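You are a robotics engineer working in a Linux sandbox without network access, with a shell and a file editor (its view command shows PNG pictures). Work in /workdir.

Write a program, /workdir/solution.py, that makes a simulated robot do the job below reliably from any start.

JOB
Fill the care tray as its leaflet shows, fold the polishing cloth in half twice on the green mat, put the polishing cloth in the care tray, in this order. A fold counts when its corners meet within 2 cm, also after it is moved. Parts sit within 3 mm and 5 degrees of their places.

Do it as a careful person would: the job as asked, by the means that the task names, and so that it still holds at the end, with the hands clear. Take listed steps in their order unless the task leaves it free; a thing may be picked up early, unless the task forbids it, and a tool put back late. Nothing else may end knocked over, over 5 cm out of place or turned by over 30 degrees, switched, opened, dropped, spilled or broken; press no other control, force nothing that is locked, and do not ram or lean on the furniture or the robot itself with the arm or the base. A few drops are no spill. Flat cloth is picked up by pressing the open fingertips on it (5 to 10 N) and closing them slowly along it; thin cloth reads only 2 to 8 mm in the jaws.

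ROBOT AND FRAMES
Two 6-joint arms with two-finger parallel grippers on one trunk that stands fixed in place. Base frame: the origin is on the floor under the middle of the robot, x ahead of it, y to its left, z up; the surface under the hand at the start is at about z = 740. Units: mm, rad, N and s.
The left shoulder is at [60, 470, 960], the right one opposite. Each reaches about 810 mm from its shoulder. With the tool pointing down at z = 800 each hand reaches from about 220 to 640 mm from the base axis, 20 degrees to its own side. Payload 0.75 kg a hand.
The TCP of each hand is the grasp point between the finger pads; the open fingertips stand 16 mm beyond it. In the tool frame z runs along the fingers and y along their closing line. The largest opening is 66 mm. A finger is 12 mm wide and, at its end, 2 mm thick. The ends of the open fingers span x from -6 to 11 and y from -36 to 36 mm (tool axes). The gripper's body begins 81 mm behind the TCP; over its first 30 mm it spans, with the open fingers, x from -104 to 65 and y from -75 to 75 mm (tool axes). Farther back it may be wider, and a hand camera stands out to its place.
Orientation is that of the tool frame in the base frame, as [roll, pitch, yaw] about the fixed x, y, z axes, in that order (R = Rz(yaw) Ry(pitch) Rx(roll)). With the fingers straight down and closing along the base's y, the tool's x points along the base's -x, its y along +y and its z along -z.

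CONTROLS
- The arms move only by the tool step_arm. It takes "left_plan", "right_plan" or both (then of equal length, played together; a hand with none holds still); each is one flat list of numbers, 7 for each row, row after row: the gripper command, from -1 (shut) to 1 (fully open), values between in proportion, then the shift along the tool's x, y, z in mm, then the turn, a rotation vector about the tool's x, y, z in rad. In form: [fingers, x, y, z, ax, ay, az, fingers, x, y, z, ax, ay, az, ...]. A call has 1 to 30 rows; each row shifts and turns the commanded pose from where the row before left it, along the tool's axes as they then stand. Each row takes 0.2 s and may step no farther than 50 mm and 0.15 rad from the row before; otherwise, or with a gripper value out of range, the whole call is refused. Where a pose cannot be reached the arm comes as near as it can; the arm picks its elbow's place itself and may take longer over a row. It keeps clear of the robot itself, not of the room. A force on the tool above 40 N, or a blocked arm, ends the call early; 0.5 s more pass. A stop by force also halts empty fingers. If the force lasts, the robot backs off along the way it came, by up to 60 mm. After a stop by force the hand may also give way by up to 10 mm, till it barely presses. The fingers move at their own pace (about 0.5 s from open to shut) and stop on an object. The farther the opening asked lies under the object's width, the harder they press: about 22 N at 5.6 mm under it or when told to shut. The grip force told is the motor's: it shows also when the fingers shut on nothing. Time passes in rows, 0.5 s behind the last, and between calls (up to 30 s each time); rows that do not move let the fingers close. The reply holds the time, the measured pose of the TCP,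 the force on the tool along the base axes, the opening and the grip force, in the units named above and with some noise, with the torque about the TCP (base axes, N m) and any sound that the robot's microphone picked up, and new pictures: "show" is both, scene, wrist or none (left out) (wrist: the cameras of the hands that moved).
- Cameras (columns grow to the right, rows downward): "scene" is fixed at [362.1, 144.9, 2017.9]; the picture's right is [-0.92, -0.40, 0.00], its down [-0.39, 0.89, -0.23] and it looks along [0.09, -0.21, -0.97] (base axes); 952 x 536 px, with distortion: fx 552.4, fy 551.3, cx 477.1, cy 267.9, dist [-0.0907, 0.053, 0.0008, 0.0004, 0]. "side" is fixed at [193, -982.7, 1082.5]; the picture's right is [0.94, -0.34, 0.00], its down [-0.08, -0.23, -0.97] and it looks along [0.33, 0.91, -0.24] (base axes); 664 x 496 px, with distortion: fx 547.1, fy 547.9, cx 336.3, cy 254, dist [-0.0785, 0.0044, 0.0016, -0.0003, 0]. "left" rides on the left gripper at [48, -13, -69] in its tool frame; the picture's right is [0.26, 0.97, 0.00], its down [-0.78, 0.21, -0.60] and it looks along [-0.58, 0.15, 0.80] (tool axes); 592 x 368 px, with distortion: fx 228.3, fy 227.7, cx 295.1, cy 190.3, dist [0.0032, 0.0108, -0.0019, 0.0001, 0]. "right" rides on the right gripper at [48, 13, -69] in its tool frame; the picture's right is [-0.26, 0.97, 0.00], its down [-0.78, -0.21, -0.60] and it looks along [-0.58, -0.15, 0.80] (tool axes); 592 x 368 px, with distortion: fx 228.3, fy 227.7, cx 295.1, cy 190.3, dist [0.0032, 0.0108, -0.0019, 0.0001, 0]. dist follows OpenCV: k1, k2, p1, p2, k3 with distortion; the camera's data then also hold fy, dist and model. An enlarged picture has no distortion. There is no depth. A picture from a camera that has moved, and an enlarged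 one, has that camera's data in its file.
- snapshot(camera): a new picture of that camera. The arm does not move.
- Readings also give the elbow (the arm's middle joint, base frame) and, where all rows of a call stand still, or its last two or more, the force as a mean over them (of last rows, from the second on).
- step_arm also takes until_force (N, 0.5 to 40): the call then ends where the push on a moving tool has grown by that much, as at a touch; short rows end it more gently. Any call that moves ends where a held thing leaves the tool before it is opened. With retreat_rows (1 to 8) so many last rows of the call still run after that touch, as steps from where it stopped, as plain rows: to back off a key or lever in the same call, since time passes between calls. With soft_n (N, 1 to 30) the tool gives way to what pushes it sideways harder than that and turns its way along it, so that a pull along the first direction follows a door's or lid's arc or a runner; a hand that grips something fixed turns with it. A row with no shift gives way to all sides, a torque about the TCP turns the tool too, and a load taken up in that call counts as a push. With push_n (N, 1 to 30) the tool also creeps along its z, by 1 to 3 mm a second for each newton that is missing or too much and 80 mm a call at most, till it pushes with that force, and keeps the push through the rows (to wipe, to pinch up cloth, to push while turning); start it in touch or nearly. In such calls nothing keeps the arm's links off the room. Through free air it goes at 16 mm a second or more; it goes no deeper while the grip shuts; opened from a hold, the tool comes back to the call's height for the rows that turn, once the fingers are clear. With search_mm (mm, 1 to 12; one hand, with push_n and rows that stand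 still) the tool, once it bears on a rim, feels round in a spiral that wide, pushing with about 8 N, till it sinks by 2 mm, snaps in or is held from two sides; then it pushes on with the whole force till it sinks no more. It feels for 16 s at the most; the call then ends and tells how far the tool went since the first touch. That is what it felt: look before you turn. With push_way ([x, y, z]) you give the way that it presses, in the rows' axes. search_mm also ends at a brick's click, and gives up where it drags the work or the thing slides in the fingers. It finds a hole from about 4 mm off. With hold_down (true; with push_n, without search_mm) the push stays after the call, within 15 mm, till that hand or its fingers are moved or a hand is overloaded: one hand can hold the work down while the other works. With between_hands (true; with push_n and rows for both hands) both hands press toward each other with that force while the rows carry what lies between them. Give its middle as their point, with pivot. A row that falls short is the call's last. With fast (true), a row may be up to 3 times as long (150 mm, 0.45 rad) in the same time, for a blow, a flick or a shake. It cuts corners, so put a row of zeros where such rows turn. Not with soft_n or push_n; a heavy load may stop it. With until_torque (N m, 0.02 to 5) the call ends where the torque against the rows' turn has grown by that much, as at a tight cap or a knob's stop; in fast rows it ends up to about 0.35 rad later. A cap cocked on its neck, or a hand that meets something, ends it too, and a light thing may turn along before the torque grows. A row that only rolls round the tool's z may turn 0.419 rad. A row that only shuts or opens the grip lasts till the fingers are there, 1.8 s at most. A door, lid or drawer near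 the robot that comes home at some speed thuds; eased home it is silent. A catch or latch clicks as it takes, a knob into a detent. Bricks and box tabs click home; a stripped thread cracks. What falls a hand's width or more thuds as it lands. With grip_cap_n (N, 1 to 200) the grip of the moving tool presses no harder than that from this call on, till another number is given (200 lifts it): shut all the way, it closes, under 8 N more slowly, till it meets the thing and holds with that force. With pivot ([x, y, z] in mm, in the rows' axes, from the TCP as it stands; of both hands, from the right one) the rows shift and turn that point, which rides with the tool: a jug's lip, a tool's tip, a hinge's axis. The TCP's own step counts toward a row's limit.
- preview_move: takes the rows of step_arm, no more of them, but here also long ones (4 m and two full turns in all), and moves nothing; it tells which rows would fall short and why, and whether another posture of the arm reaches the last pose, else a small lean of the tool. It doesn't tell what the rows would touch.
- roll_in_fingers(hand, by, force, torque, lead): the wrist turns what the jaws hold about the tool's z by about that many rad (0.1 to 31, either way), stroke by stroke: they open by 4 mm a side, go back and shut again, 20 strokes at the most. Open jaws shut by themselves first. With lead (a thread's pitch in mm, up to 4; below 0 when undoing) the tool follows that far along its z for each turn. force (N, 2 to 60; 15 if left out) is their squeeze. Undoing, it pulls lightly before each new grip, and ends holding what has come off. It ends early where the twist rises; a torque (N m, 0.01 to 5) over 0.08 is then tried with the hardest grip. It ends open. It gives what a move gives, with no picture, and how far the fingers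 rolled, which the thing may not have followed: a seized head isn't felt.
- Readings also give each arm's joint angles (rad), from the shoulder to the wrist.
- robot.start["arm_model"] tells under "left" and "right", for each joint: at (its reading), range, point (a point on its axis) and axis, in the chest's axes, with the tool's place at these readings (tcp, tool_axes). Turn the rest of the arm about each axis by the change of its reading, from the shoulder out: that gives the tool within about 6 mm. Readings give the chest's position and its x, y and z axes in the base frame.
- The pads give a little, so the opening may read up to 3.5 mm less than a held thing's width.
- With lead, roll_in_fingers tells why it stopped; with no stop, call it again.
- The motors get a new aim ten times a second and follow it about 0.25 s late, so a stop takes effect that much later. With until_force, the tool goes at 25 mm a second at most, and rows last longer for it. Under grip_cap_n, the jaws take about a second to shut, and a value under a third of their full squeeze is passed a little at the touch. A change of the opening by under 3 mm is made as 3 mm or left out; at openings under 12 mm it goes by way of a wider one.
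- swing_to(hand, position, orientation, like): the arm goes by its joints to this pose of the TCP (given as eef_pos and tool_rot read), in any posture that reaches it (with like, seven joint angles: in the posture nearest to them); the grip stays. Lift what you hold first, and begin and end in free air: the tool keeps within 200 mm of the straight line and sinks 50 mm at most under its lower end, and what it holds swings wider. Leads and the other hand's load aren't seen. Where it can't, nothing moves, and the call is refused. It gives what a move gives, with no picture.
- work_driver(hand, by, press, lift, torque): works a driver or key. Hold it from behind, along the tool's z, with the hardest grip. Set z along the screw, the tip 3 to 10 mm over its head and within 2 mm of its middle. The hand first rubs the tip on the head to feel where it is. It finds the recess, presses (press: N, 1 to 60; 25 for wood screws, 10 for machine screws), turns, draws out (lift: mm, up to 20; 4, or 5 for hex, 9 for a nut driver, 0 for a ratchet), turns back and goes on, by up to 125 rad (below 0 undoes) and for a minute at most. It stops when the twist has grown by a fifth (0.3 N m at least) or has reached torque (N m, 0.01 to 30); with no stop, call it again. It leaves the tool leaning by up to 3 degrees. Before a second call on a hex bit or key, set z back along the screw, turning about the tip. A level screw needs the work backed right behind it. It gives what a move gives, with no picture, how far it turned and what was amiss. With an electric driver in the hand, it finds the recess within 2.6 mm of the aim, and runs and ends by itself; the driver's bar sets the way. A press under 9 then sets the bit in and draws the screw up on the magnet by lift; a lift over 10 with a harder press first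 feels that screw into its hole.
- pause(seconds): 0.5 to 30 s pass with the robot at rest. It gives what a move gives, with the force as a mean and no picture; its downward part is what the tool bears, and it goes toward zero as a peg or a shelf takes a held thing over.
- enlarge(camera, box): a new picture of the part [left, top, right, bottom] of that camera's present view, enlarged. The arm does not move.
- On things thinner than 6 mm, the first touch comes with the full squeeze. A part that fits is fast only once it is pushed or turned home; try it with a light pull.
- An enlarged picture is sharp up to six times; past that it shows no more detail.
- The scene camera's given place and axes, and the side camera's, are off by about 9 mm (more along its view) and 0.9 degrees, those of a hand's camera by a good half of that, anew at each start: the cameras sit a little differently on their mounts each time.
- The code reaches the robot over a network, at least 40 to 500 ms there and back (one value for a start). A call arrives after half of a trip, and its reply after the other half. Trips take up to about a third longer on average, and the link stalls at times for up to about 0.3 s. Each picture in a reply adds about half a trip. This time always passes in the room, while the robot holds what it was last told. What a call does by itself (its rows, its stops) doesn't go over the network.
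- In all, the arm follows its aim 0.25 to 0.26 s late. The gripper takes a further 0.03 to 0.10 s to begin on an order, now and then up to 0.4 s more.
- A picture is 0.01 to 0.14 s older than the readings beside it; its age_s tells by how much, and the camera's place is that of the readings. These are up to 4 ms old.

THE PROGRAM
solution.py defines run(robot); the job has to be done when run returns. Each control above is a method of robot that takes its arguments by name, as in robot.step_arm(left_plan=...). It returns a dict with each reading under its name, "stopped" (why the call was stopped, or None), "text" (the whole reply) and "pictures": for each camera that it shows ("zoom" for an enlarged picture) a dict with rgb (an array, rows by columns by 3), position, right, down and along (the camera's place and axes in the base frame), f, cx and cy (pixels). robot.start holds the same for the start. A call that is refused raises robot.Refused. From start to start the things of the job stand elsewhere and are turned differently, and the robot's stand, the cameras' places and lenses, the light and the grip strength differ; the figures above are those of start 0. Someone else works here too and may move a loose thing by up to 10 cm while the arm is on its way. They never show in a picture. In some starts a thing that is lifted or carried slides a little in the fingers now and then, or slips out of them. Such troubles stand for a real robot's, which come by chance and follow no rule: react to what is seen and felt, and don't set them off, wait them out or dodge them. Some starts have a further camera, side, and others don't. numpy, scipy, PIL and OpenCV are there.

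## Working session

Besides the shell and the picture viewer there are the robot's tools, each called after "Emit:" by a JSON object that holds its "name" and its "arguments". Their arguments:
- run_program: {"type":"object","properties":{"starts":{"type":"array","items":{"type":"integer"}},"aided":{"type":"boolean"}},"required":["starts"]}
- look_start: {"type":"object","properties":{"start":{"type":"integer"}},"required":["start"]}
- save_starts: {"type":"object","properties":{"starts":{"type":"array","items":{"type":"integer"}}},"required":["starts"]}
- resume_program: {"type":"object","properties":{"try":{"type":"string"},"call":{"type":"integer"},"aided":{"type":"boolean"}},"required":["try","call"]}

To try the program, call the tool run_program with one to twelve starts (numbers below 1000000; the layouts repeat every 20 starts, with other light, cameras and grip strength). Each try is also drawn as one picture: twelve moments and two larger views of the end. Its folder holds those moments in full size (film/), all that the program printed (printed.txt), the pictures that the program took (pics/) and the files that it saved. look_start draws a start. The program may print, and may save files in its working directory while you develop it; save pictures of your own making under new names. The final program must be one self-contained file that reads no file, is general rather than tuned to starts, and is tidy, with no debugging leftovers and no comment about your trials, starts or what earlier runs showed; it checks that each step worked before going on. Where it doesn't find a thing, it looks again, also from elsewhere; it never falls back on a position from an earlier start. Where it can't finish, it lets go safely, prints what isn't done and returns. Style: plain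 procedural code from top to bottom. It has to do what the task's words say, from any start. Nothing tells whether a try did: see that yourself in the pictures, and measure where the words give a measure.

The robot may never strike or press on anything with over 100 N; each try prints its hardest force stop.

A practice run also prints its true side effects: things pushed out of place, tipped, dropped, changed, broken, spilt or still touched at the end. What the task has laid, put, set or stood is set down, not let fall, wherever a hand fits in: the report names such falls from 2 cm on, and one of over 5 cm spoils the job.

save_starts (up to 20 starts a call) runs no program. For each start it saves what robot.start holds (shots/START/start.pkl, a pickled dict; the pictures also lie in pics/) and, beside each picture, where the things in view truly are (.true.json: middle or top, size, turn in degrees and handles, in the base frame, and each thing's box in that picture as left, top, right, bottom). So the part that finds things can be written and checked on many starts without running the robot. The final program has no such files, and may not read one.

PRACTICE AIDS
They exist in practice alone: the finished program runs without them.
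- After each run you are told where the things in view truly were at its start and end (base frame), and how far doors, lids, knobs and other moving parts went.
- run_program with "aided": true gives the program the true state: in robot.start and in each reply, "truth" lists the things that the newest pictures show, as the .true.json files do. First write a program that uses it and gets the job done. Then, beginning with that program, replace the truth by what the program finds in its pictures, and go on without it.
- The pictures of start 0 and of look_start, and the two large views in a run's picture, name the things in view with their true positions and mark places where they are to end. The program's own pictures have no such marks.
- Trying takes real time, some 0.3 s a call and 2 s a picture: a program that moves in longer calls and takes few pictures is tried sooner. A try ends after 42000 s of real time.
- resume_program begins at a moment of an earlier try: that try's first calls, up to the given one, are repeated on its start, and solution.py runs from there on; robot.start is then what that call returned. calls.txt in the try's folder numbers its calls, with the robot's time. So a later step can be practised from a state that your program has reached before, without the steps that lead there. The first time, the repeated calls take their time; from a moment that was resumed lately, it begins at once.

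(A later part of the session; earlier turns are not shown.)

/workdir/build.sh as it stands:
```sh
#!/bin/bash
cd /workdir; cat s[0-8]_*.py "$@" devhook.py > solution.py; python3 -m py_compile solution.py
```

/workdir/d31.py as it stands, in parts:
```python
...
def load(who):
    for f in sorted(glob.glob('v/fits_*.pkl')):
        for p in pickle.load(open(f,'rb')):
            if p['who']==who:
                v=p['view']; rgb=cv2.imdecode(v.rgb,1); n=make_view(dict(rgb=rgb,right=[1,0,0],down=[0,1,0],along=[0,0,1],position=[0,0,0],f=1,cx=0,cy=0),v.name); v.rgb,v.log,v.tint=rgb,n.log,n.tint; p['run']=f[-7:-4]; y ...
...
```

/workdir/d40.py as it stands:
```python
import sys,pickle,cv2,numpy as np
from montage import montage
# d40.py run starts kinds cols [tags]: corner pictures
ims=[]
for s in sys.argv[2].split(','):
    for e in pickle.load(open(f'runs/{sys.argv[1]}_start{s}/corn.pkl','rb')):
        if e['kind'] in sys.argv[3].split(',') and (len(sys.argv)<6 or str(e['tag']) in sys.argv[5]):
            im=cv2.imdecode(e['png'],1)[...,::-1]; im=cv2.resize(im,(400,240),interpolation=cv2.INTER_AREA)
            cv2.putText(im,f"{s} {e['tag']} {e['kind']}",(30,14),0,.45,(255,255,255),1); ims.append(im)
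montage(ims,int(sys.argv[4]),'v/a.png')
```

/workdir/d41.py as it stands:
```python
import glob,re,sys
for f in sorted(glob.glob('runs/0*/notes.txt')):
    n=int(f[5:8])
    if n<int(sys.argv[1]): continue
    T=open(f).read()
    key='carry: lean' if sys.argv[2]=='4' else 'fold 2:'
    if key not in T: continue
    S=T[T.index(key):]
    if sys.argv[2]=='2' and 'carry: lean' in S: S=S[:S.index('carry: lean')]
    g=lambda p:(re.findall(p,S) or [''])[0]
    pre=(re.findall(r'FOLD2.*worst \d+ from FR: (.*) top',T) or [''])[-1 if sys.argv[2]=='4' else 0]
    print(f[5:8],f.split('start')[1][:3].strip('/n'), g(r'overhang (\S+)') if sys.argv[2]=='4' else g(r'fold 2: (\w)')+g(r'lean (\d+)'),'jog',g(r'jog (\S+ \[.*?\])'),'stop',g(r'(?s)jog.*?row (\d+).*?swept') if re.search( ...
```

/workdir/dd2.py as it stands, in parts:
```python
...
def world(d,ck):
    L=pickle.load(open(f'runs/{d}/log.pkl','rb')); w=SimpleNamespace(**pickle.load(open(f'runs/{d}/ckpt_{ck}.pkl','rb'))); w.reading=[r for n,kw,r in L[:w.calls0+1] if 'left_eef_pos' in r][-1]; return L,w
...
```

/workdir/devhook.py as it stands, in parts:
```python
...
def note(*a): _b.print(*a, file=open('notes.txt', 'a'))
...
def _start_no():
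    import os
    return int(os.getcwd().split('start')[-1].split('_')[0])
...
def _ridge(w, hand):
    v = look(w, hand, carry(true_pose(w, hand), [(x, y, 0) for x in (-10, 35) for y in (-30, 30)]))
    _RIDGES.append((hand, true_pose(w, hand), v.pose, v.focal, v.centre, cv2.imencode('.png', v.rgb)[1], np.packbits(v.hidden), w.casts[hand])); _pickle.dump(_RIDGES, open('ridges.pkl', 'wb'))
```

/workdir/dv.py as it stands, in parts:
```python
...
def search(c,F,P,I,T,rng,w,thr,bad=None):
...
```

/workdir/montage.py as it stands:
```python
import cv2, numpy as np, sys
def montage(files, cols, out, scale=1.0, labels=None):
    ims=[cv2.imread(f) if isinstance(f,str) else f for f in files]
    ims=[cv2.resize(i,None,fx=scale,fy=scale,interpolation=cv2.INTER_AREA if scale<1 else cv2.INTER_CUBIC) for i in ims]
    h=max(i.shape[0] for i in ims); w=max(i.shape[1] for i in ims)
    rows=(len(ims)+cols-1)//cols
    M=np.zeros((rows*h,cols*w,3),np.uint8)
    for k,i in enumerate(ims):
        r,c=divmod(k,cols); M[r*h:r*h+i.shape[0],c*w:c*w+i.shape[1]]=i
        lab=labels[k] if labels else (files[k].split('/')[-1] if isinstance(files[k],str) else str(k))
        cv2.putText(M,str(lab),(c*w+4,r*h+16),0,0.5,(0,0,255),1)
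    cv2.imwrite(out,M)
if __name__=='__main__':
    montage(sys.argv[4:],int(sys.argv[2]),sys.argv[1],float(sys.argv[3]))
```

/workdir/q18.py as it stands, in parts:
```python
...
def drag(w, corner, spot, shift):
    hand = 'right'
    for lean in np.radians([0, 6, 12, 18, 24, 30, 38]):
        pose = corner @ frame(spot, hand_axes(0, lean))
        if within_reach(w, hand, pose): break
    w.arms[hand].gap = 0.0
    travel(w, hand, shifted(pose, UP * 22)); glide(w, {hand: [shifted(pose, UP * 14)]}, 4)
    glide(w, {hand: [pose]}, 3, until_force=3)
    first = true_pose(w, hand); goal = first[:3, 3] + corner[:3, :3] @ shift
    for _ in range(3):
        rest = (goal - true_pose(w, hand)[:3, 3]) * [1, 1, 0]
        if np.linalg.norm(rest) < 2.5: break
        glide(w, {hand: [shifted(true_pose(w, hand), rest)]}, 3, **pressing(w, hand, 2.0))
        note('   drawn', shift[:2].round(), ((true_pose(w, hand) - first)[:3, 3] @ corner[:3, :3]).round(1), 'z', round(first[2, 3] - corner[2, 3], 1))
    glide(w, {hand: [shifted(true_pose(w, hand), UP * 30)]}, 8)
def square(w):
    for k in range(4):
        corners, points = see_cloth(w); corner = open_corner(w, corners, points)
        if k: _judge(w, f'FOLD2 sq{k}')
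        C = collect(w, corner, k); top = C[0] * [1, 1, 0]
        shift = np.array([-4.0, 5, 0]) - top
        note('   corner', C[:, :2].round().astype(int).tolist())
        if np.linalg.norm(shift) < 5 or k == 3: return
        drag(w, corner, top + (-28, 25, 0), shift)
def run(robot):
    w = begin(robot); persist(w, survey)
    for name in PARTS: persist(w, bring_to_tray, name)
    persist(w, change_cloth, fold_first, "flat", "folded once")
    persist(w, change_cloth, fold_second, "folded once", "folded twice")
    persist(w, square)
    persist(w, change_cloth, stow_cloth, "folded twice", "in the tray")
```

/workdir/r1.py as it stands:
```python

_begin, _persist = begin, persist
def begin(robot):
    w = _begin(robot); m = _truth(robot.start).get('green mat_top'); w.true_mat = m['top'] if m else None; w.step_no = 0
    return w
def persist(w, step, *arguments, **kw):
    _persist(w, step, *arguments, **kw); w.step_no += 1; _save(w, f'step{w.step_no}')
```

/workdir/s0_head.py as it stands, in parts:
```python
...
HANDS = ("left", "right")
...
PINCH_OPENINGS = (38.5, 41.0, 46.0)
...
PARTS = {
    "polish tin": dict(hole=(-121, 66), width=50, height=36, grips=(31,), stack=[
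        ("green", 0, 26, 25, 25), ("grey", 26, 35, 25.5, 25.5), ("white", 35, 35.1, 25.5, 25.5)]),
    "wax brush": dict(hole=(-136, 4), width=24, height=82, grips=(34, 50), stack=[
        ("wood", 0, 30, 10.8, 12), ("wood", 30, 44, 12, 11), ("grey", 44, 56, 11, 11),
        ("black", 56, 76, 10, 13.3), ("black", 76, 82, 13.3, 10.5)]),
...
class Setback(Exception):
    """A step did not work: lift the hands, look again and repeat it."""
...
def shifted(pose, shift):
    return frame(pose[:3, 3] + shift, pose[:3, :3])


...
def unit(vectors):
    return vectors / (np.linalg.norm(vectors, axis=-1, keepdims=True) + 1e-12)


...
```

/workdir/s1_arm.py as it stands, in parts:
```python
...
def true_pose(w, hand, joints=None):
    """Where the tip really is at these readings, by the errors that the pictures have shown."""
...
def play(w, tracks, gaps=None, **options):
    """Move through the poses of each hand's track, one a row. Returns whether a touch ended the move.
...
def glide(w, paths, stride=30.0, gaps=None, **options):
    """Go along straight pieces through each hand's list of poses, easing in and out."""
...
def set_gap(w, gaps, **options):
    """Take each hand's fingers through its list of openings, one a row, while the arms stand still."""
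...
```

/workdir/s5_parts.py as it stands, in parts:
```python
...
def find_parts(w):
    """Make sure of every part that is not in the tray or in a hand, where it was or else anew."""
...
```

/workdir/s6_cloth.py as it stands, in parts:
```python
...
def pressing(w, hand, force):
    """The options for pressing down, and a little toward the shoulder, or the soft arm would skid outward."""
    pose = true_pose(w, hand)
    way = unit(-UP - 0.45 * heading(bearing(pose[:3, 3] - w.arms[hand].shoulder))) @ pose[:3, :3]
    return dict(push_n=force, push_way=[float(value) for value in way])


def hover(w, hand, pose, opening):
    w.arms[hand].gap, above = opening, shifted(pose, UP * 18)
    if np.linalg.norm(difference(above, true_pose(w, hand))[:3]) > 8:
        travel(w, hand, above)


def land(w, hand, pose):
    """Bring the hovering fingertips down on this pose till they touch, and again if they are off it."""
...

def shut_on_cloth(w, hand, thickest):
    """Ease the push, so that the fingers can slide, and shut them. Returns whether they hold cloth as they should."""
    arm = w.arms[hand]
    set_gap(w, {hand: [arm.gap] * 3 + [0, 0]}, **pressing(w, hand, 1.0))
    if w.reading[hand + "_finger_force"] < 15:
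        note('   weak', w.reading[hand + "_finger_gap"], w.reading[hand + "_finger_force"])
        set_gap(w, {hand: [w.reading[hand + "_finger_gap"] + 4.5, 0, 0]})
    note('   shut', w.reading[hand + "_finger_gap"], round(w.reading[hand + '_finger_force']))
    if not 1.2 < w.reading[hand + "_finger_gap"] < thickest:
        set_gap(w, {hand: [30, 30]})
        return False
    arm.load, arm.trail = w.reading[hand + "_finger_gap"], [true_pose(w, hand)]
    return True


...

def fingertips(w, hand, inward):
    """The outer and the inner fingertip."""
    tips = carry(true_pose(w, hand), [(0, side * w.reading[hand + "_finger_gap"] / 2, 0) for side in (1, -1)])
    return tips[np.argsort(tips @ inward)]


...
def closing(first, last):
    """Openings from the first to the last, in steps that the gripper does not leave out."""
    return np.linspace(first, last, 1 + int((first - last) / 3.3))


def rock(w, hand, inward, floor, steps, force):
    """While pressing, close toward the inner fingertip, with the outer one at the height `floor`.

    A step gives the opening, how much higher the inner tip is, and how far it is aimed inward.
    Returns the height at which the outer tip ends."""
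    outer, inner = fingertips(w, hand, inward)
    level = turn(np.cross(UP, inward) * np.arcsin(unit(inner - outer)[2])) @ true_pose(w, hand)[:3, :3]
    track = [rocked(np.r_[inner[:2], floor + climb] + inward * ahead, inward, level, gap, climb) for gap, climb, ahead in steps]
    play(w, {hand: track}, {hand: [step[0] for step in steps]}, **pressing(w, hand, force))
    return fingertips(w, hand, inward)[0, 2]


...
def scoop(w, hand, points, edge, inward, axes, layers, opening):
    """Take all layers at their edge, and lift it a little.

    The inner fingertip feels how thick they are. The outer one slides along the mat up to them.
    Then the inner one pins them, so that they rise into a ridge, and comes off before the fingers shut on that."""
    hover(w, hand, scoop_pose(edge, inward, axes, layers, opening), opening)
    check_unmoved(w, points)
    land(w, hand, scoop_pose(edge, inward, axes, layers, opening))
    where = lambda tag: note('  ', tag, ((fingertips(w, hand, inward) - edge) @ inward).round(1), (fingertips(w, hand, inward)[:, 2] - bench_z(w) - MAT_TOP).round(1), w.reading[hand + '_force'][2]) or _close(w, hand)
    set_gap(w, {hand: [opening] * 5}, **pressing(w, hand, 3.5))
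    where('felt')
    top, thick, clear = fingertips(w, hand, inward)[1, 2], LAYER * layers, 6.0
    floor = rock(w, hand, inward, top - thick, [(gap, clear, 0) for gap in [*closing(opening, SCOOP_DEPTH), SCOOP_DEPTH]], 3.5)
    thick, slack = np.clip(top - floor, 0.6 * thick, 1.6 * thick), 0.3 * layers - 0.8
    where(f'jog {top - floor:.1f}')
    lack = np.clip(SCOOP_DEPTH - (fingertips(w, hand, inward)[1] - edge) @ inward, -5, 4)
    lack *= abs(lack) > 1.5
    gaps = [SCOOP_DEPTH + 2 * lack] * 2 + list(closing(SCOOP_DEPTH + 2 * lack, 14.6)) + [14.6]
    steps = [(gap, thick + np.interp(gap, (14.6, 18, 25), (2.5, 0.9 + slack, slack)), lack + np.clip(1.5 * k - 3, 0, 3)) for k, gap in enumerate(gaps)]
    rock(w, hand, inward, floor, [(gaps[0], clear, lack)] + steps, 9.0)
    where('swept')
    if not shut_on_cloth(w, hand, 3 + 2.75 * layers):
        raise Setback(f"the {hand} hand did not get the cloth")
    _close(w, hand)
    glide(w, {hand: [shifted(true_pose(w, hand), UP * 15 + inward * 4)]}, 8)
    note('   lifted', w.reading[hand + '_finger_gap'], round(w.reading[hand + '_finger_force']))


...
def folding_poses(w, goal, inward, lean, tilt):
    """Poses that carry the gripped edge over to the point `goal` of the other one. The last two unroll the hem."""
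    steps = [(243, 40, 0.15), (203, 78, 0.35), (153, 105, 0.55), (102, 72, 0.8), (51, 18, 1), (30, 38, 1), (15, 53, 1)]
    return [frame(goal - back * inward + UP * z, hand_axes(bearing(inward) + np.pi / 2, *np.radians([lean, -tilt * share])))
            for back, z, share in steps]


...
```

```bash
cd /workdir; cat > d44.py <<'E'
from dd2 import *
import re,os
rows=[]
for d in sorted(glob.glob('runs/07[56]*')+glob.glob('runs/08[1259]*')):
    ck=[c for c in ('fold1','step9') if os.path.exists(f'{d}/ckpt_{c}.pkl')]
    if not ck or not os.path.exists(d+'/log.pkl'): continue
    try: L,w=world(d[5:],ck[0])
    except Exception as e: continue
    T=open(d+'/notes.txt').read(); m=re.search(r'FOLD1 gaps (\d+) (\d+)',T)
    if not m: continue
    for hand,g in zip(HANDS,m.groups()):
        ks=[k for k,(n,kw,r) in enumerate(L) if k<w.calls0 and n=='step_arm' and kw.get('push_n')==1.0 and hand+'_plan' in kw]
        k=ks[-1]; j=[i for i in range(k) if L[i][1].get('until_force')==4][-1]; w.reading=L[j][2]; p0=true_pose(w,hand); out=[]
        for i in (k-1,k):
            w.reading=L[i][2]; t=true_pose(w,hand); dd=(t-p0)[:3,3]@p0[:3,:3]*[1,1,-1]; out+=[*dd,np.degrees(t[2,0]),np.degrees(t[2,1]),w.reading[hand+'_force'][2],w.reading[hand+'_finger_gap']]
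        rows.append([int(d.split('start')[1]),hand=='left',int(g),k-j-1,bool(L[k-1][2]['stopped'])]+out)
R=np.array(rows,float); np.set_printoptions(precision=1)
print('start left gap ncalls stop | x y z pitch roll F gap | same after shut'); print(R[R[:,2]>8])
for h in (1,0): G=R[(R[:,2]<=8)&(R[:,1]==h)]; print(len(G)); print(np.percentile(G,[5,50,95],axis=0))
E
python3 d44.py
```

```text
start left gap ncalls stop | x y z pitch roll F gap | same after shut
[[125.    1.   23.    1.    1.   -1.5  -2.2  -0.3 -16.8   0.5   3.3  13.1  -1.6  -1.   -0.5 -17.1   0.8   6.8   2.3]
 [171.    0.   24.    1.    1.   -2.5   0.1  -0.5 -16.5  -0.6   6.2  12.5  -2.9  -1.   -0.7 -16.7  -0.9   3.2   2.6]
 [184.    1.   28.    1.    1.   -3.3  -0.3  -1.1 -16.7   0.6   5.6  12.5  -3.7   1.   -0.9 -16.9   0.9   7.5   2.2]]
42
[[102.    1.    2.    1.    0.   -2.9  -3.1  -1.5 -21.    0.3   3.   12.4  -2.7  -2.9  -1.5 -20.5  -0.2   1.8   1.9]
 [134.5   1.    2.    1.    0.   -1.5  -1.4  -0.7 -16.7   0.6  10.1  13.1  -0.5  -1.8  -0.2 -16.3   0.3   3.2   2.2]
 [188.9   1.    4.9   1.    1.   -0.6   1.9  -0.2 -16.4   1.1  13.4  14.1   0.8   1.8   0.2 -15.8   1.    7.5   2.8]]
43
[[102.1   0.    2.    1.    0.   -2.7  -1.9  -1.4 -20.9  -1.2   2.9  12.1  -2.1  -0.5  -1.1 -20.3  -1.    1.4   1.9]
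 [133.    0.    2.    1.    0.   -1.4   1.2  -0.8 -16.7  -0.6  10.6  13.1  -0.8   1.6  -0.3 -16.5  -0.5   3.6   2.1]
 [188.9   0.    5.    1.    1.   -0.5   4.3  -0.3 -16.3  -0.3  13.3  14.2   1.1   4.5   0.4 -15.9  -0.    7.    3.1]]
```

```bash
cd /workdir && cat > d45.py <<'E'
import pickle,glob,re,os,collections
C=collections.Counter(); ex=[]
for d in sorted(glob.glob('runs/07[56]*')+glob.glob('runs/08[1259]*')):
    if not os.path.exists(d+'/log.pkl'): continue
    L=pickle.load(open(d+'/log.pkl','rb'))
    for k,(n,kw,r) in enumerate(L):
        if kw.get('push_n')==9.0 and L[k-1][1].get('until_force')==4:
            h='left' if 'left_plan' in kw else 'right'; m=re.search(r'row (\d+)',r['stopped'] or '')
            C[(len(kw[h+'_plan'])//7,int(m[1]) if m else 0)]+=1
            ex.append((bool(m),r[h+'_finger_gap'],r[h+'_finger_force'],round(r['time_s']-L[k-1][2]['time_s'],1),d[-3:],h))
print(sorted(C.items()))
print([e[1:] for e in ex if e[0]]); print([e[1:4] for e in ex if not e[0]][:20])
E
python3 d45.py
```

```text
[((12, 0), 67), ((12, 9), 1), ((12, 10), 1), ((12, 11), 1), ((12, 12), 18)]
[(13.5, 0.0, 3.7, '101', 'right'), (11.4, 1.5, 4.0, '107', 'right'), (12.5, 0.2, 4.5, '109', 'right'), (19.4, 1.7, 3.6, '111', 'right'), (13.0, 0.3, 4.1, '115', 'right'), (13.1, 1.2, 4.7, '120', 'left'), (12.9, 1.3, 4.1, '123', 'left'), (13.1, 1.9, 4.8, '125', 'left'), (12.5, 0.7, 3.7, '125', 'right'), (13.3, 1.6, 4.3, '167', 'left'), (13.5, 1.0, 3.8, '168', 'left'), (16.1, 0.1, 3.9, '168', 'right'), (13.2, 0.0, 3.8, '170', 'left'), (12.5, 2.1, 3.3, '171', 'right'), (12.8, 1.6, 3.5, '179', 'left'), (12.5, 1.2, 3.7, '184', 'left'), (12.4, 0.9, 3.9, '185', 'left'), (13.4, 1.8, 3.4, '187', 'left'), (12.7, 1.2, 3.5, '164', 'left'), (13.0, 1.3, 3.5, '164', 'right'), (23.0, 1.0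, 3.1, '190', 'left')]
[(12.9, 1.8, 3.3), (12.7, 2.7, 3.3), (12.0, 2.8, 4.0), (12.7, 2.6, 3.6), (13.6, 2.3, 3.3), (12.4, 2.2, 4.2), (12.1, 2.0, 3.2), (12.9, 2.1, 4.1), (12.6, 2.4, 4.0), (12.5, 2.2, 3.2), (14.1, 0.1, 4.0), (13.2, 1.6, 3.4), (13.6, 1.9, 3.5), (13.3, 2.0, 4.5), (13.1, 1.2, 3.5), (13.3, 2.5, 3.2), (13.0, 3.4, 3.2), (13.2, 2.3, 4.4), (12.8, 1.7, 3.4), (14.1, 2.5, 3.5)]
```

```bash
cd /workdir && python3 - <<'E'
s=open('s6_cloth.py').read()
s=s.replace("(102, 72, 0.8), (51, 18, 1), (30, 38, 1), (15, 53, 1)]","(100, 72, 0.8), (48, 18, 1), (27, 38, 1), (12, 53, 1)]")
old=s[s.index("def shut_on_cloth"):s.index("def fingertips")]
new='''def shut_on_cloth(w, hand, thickest, force):
    """Ease the push, so that the fingers can slide, and shut them fully. Returns whether they hold cloth as they should."""
    arm = w.arms[hand]
    note('   closed', w.reading[hand + "_finger_gap"], round(w.reading[hand + '_finger_force']))
    waiting = w.reading[hand + "_finger_gap"] * (w.reading[hand + "_finger_force"] < 5)
    set_gap(w, {hand: [waiting] * 3 + [0, 0]}, **pressing(w, hand, force))
    if w.reading[hand + "_finger_force"] < 15:
        note('   weak', w.reading[hand + "_finger_gap"], w.reading[hand + "_finger_force"])
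        set_gap(w, {hand: [w.reading[hand + "_finger_gap"] + 4.5, 0, 0]})
    note('   shut', w.reading[hand + "_finger_gap"], round(w.reading[hand + '_finger_force']))
    if not 1.2 < w.reading[hand + "_finger_gap"] < thickest:
        set_gap(w, {hand: [30, 30]})
        return False
    arm.load, arm.trail = w.reading[hand + "_finger_gap"], [true_pose(w, hand)]
    return True


def pinch(w, hand, pose):
    """Press the open fingertips on flat cloth and close them slowly along it."""
    for opening in PINCH_OPENINGS:
        hover(w, hand, pose, opening)
        land(w, hand, pose)
        gaps = [*closing(opening, 10.5)] + [0, 0] * (_start_no() % 2 == 0)
        play(w, {hand: [true_pose(w, hand)] * len(gaps)}, {hand: gaps}, **pressing(w, hand, 9.0))
        if shut_on_cloth(w, hand, 5.5, 1.0):
            _ridge(w, hand)
            return
    raise Setback(f"the {hand} hand did not get the cloth")


'''
s=s.replace(old,new)
s=s.replace('''def rock(w, hand, inward, floor, steps, force):''','''def rock(w, hand, inward, floor, steps, force, shut=False):''')
s=s.replace('''    play(w, {hand: track}, {hand: [step[0] for step in steps]}, **pressing(w, hand, force))''','''    play(w, {hand: track + track[-1:] * 2 * shut}, {hand: [step[0] for step in steps] + [0, 0] * shut}, **pressing(w, hand, force))''')
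s=s.replace('''[(gaps[0], clear, lack)] + steps, 9.0)''','''[(gaps[0], clear, lack)] + steps, 9.0, shut=True)''')
s=s.replace('''shut_on_cloth(w, hand, 3 + 2.75 * layers)''','''shut_on_cloth(w, hand, 8.6, 2.5)''')
open('s6_cloth.py','w').write(s)
s=open('q18.py').read()
s=s.replace('''    for _ in range(3):
        rest = (goal - true_pose(w, hand)[:3, 3]) * [1, 1, 0]
        if np.linalg.norm(rest) < 2.5: break
        glide(w, {hand: [shifted(true_pose(w, hand), rest)]}, 3, **pressing(w, hand, 2.0))''','''    for k in range(3):
        rest = (goal - true_pose(w, hand)[:3, 3]) * [1, 1, 0]
        if rest @ unit(corner[:3, :3] @ shift) < 2.5: break
        glide(w, {hand: [shifted(true_pose(w, hand), rest + 4 * unit(rest) + 2 * corner[:3, 0])]}, 3, **pressing(w, hand, 2.0))''')
s=s.replace("for k in range(4):","for k in range(3):").replace("or k == 3","or k == 2")
s=s.replace("    for name in PARTS: persist(w, bring_to_tray, name)\n","    find_parts(w); w.step_no = 8\n")
open('q19.py','w').write(s)
E
cat r1.py q19.py > q19full.py; ./build.sh q19full.py && echo ok
```

```text
ok
```

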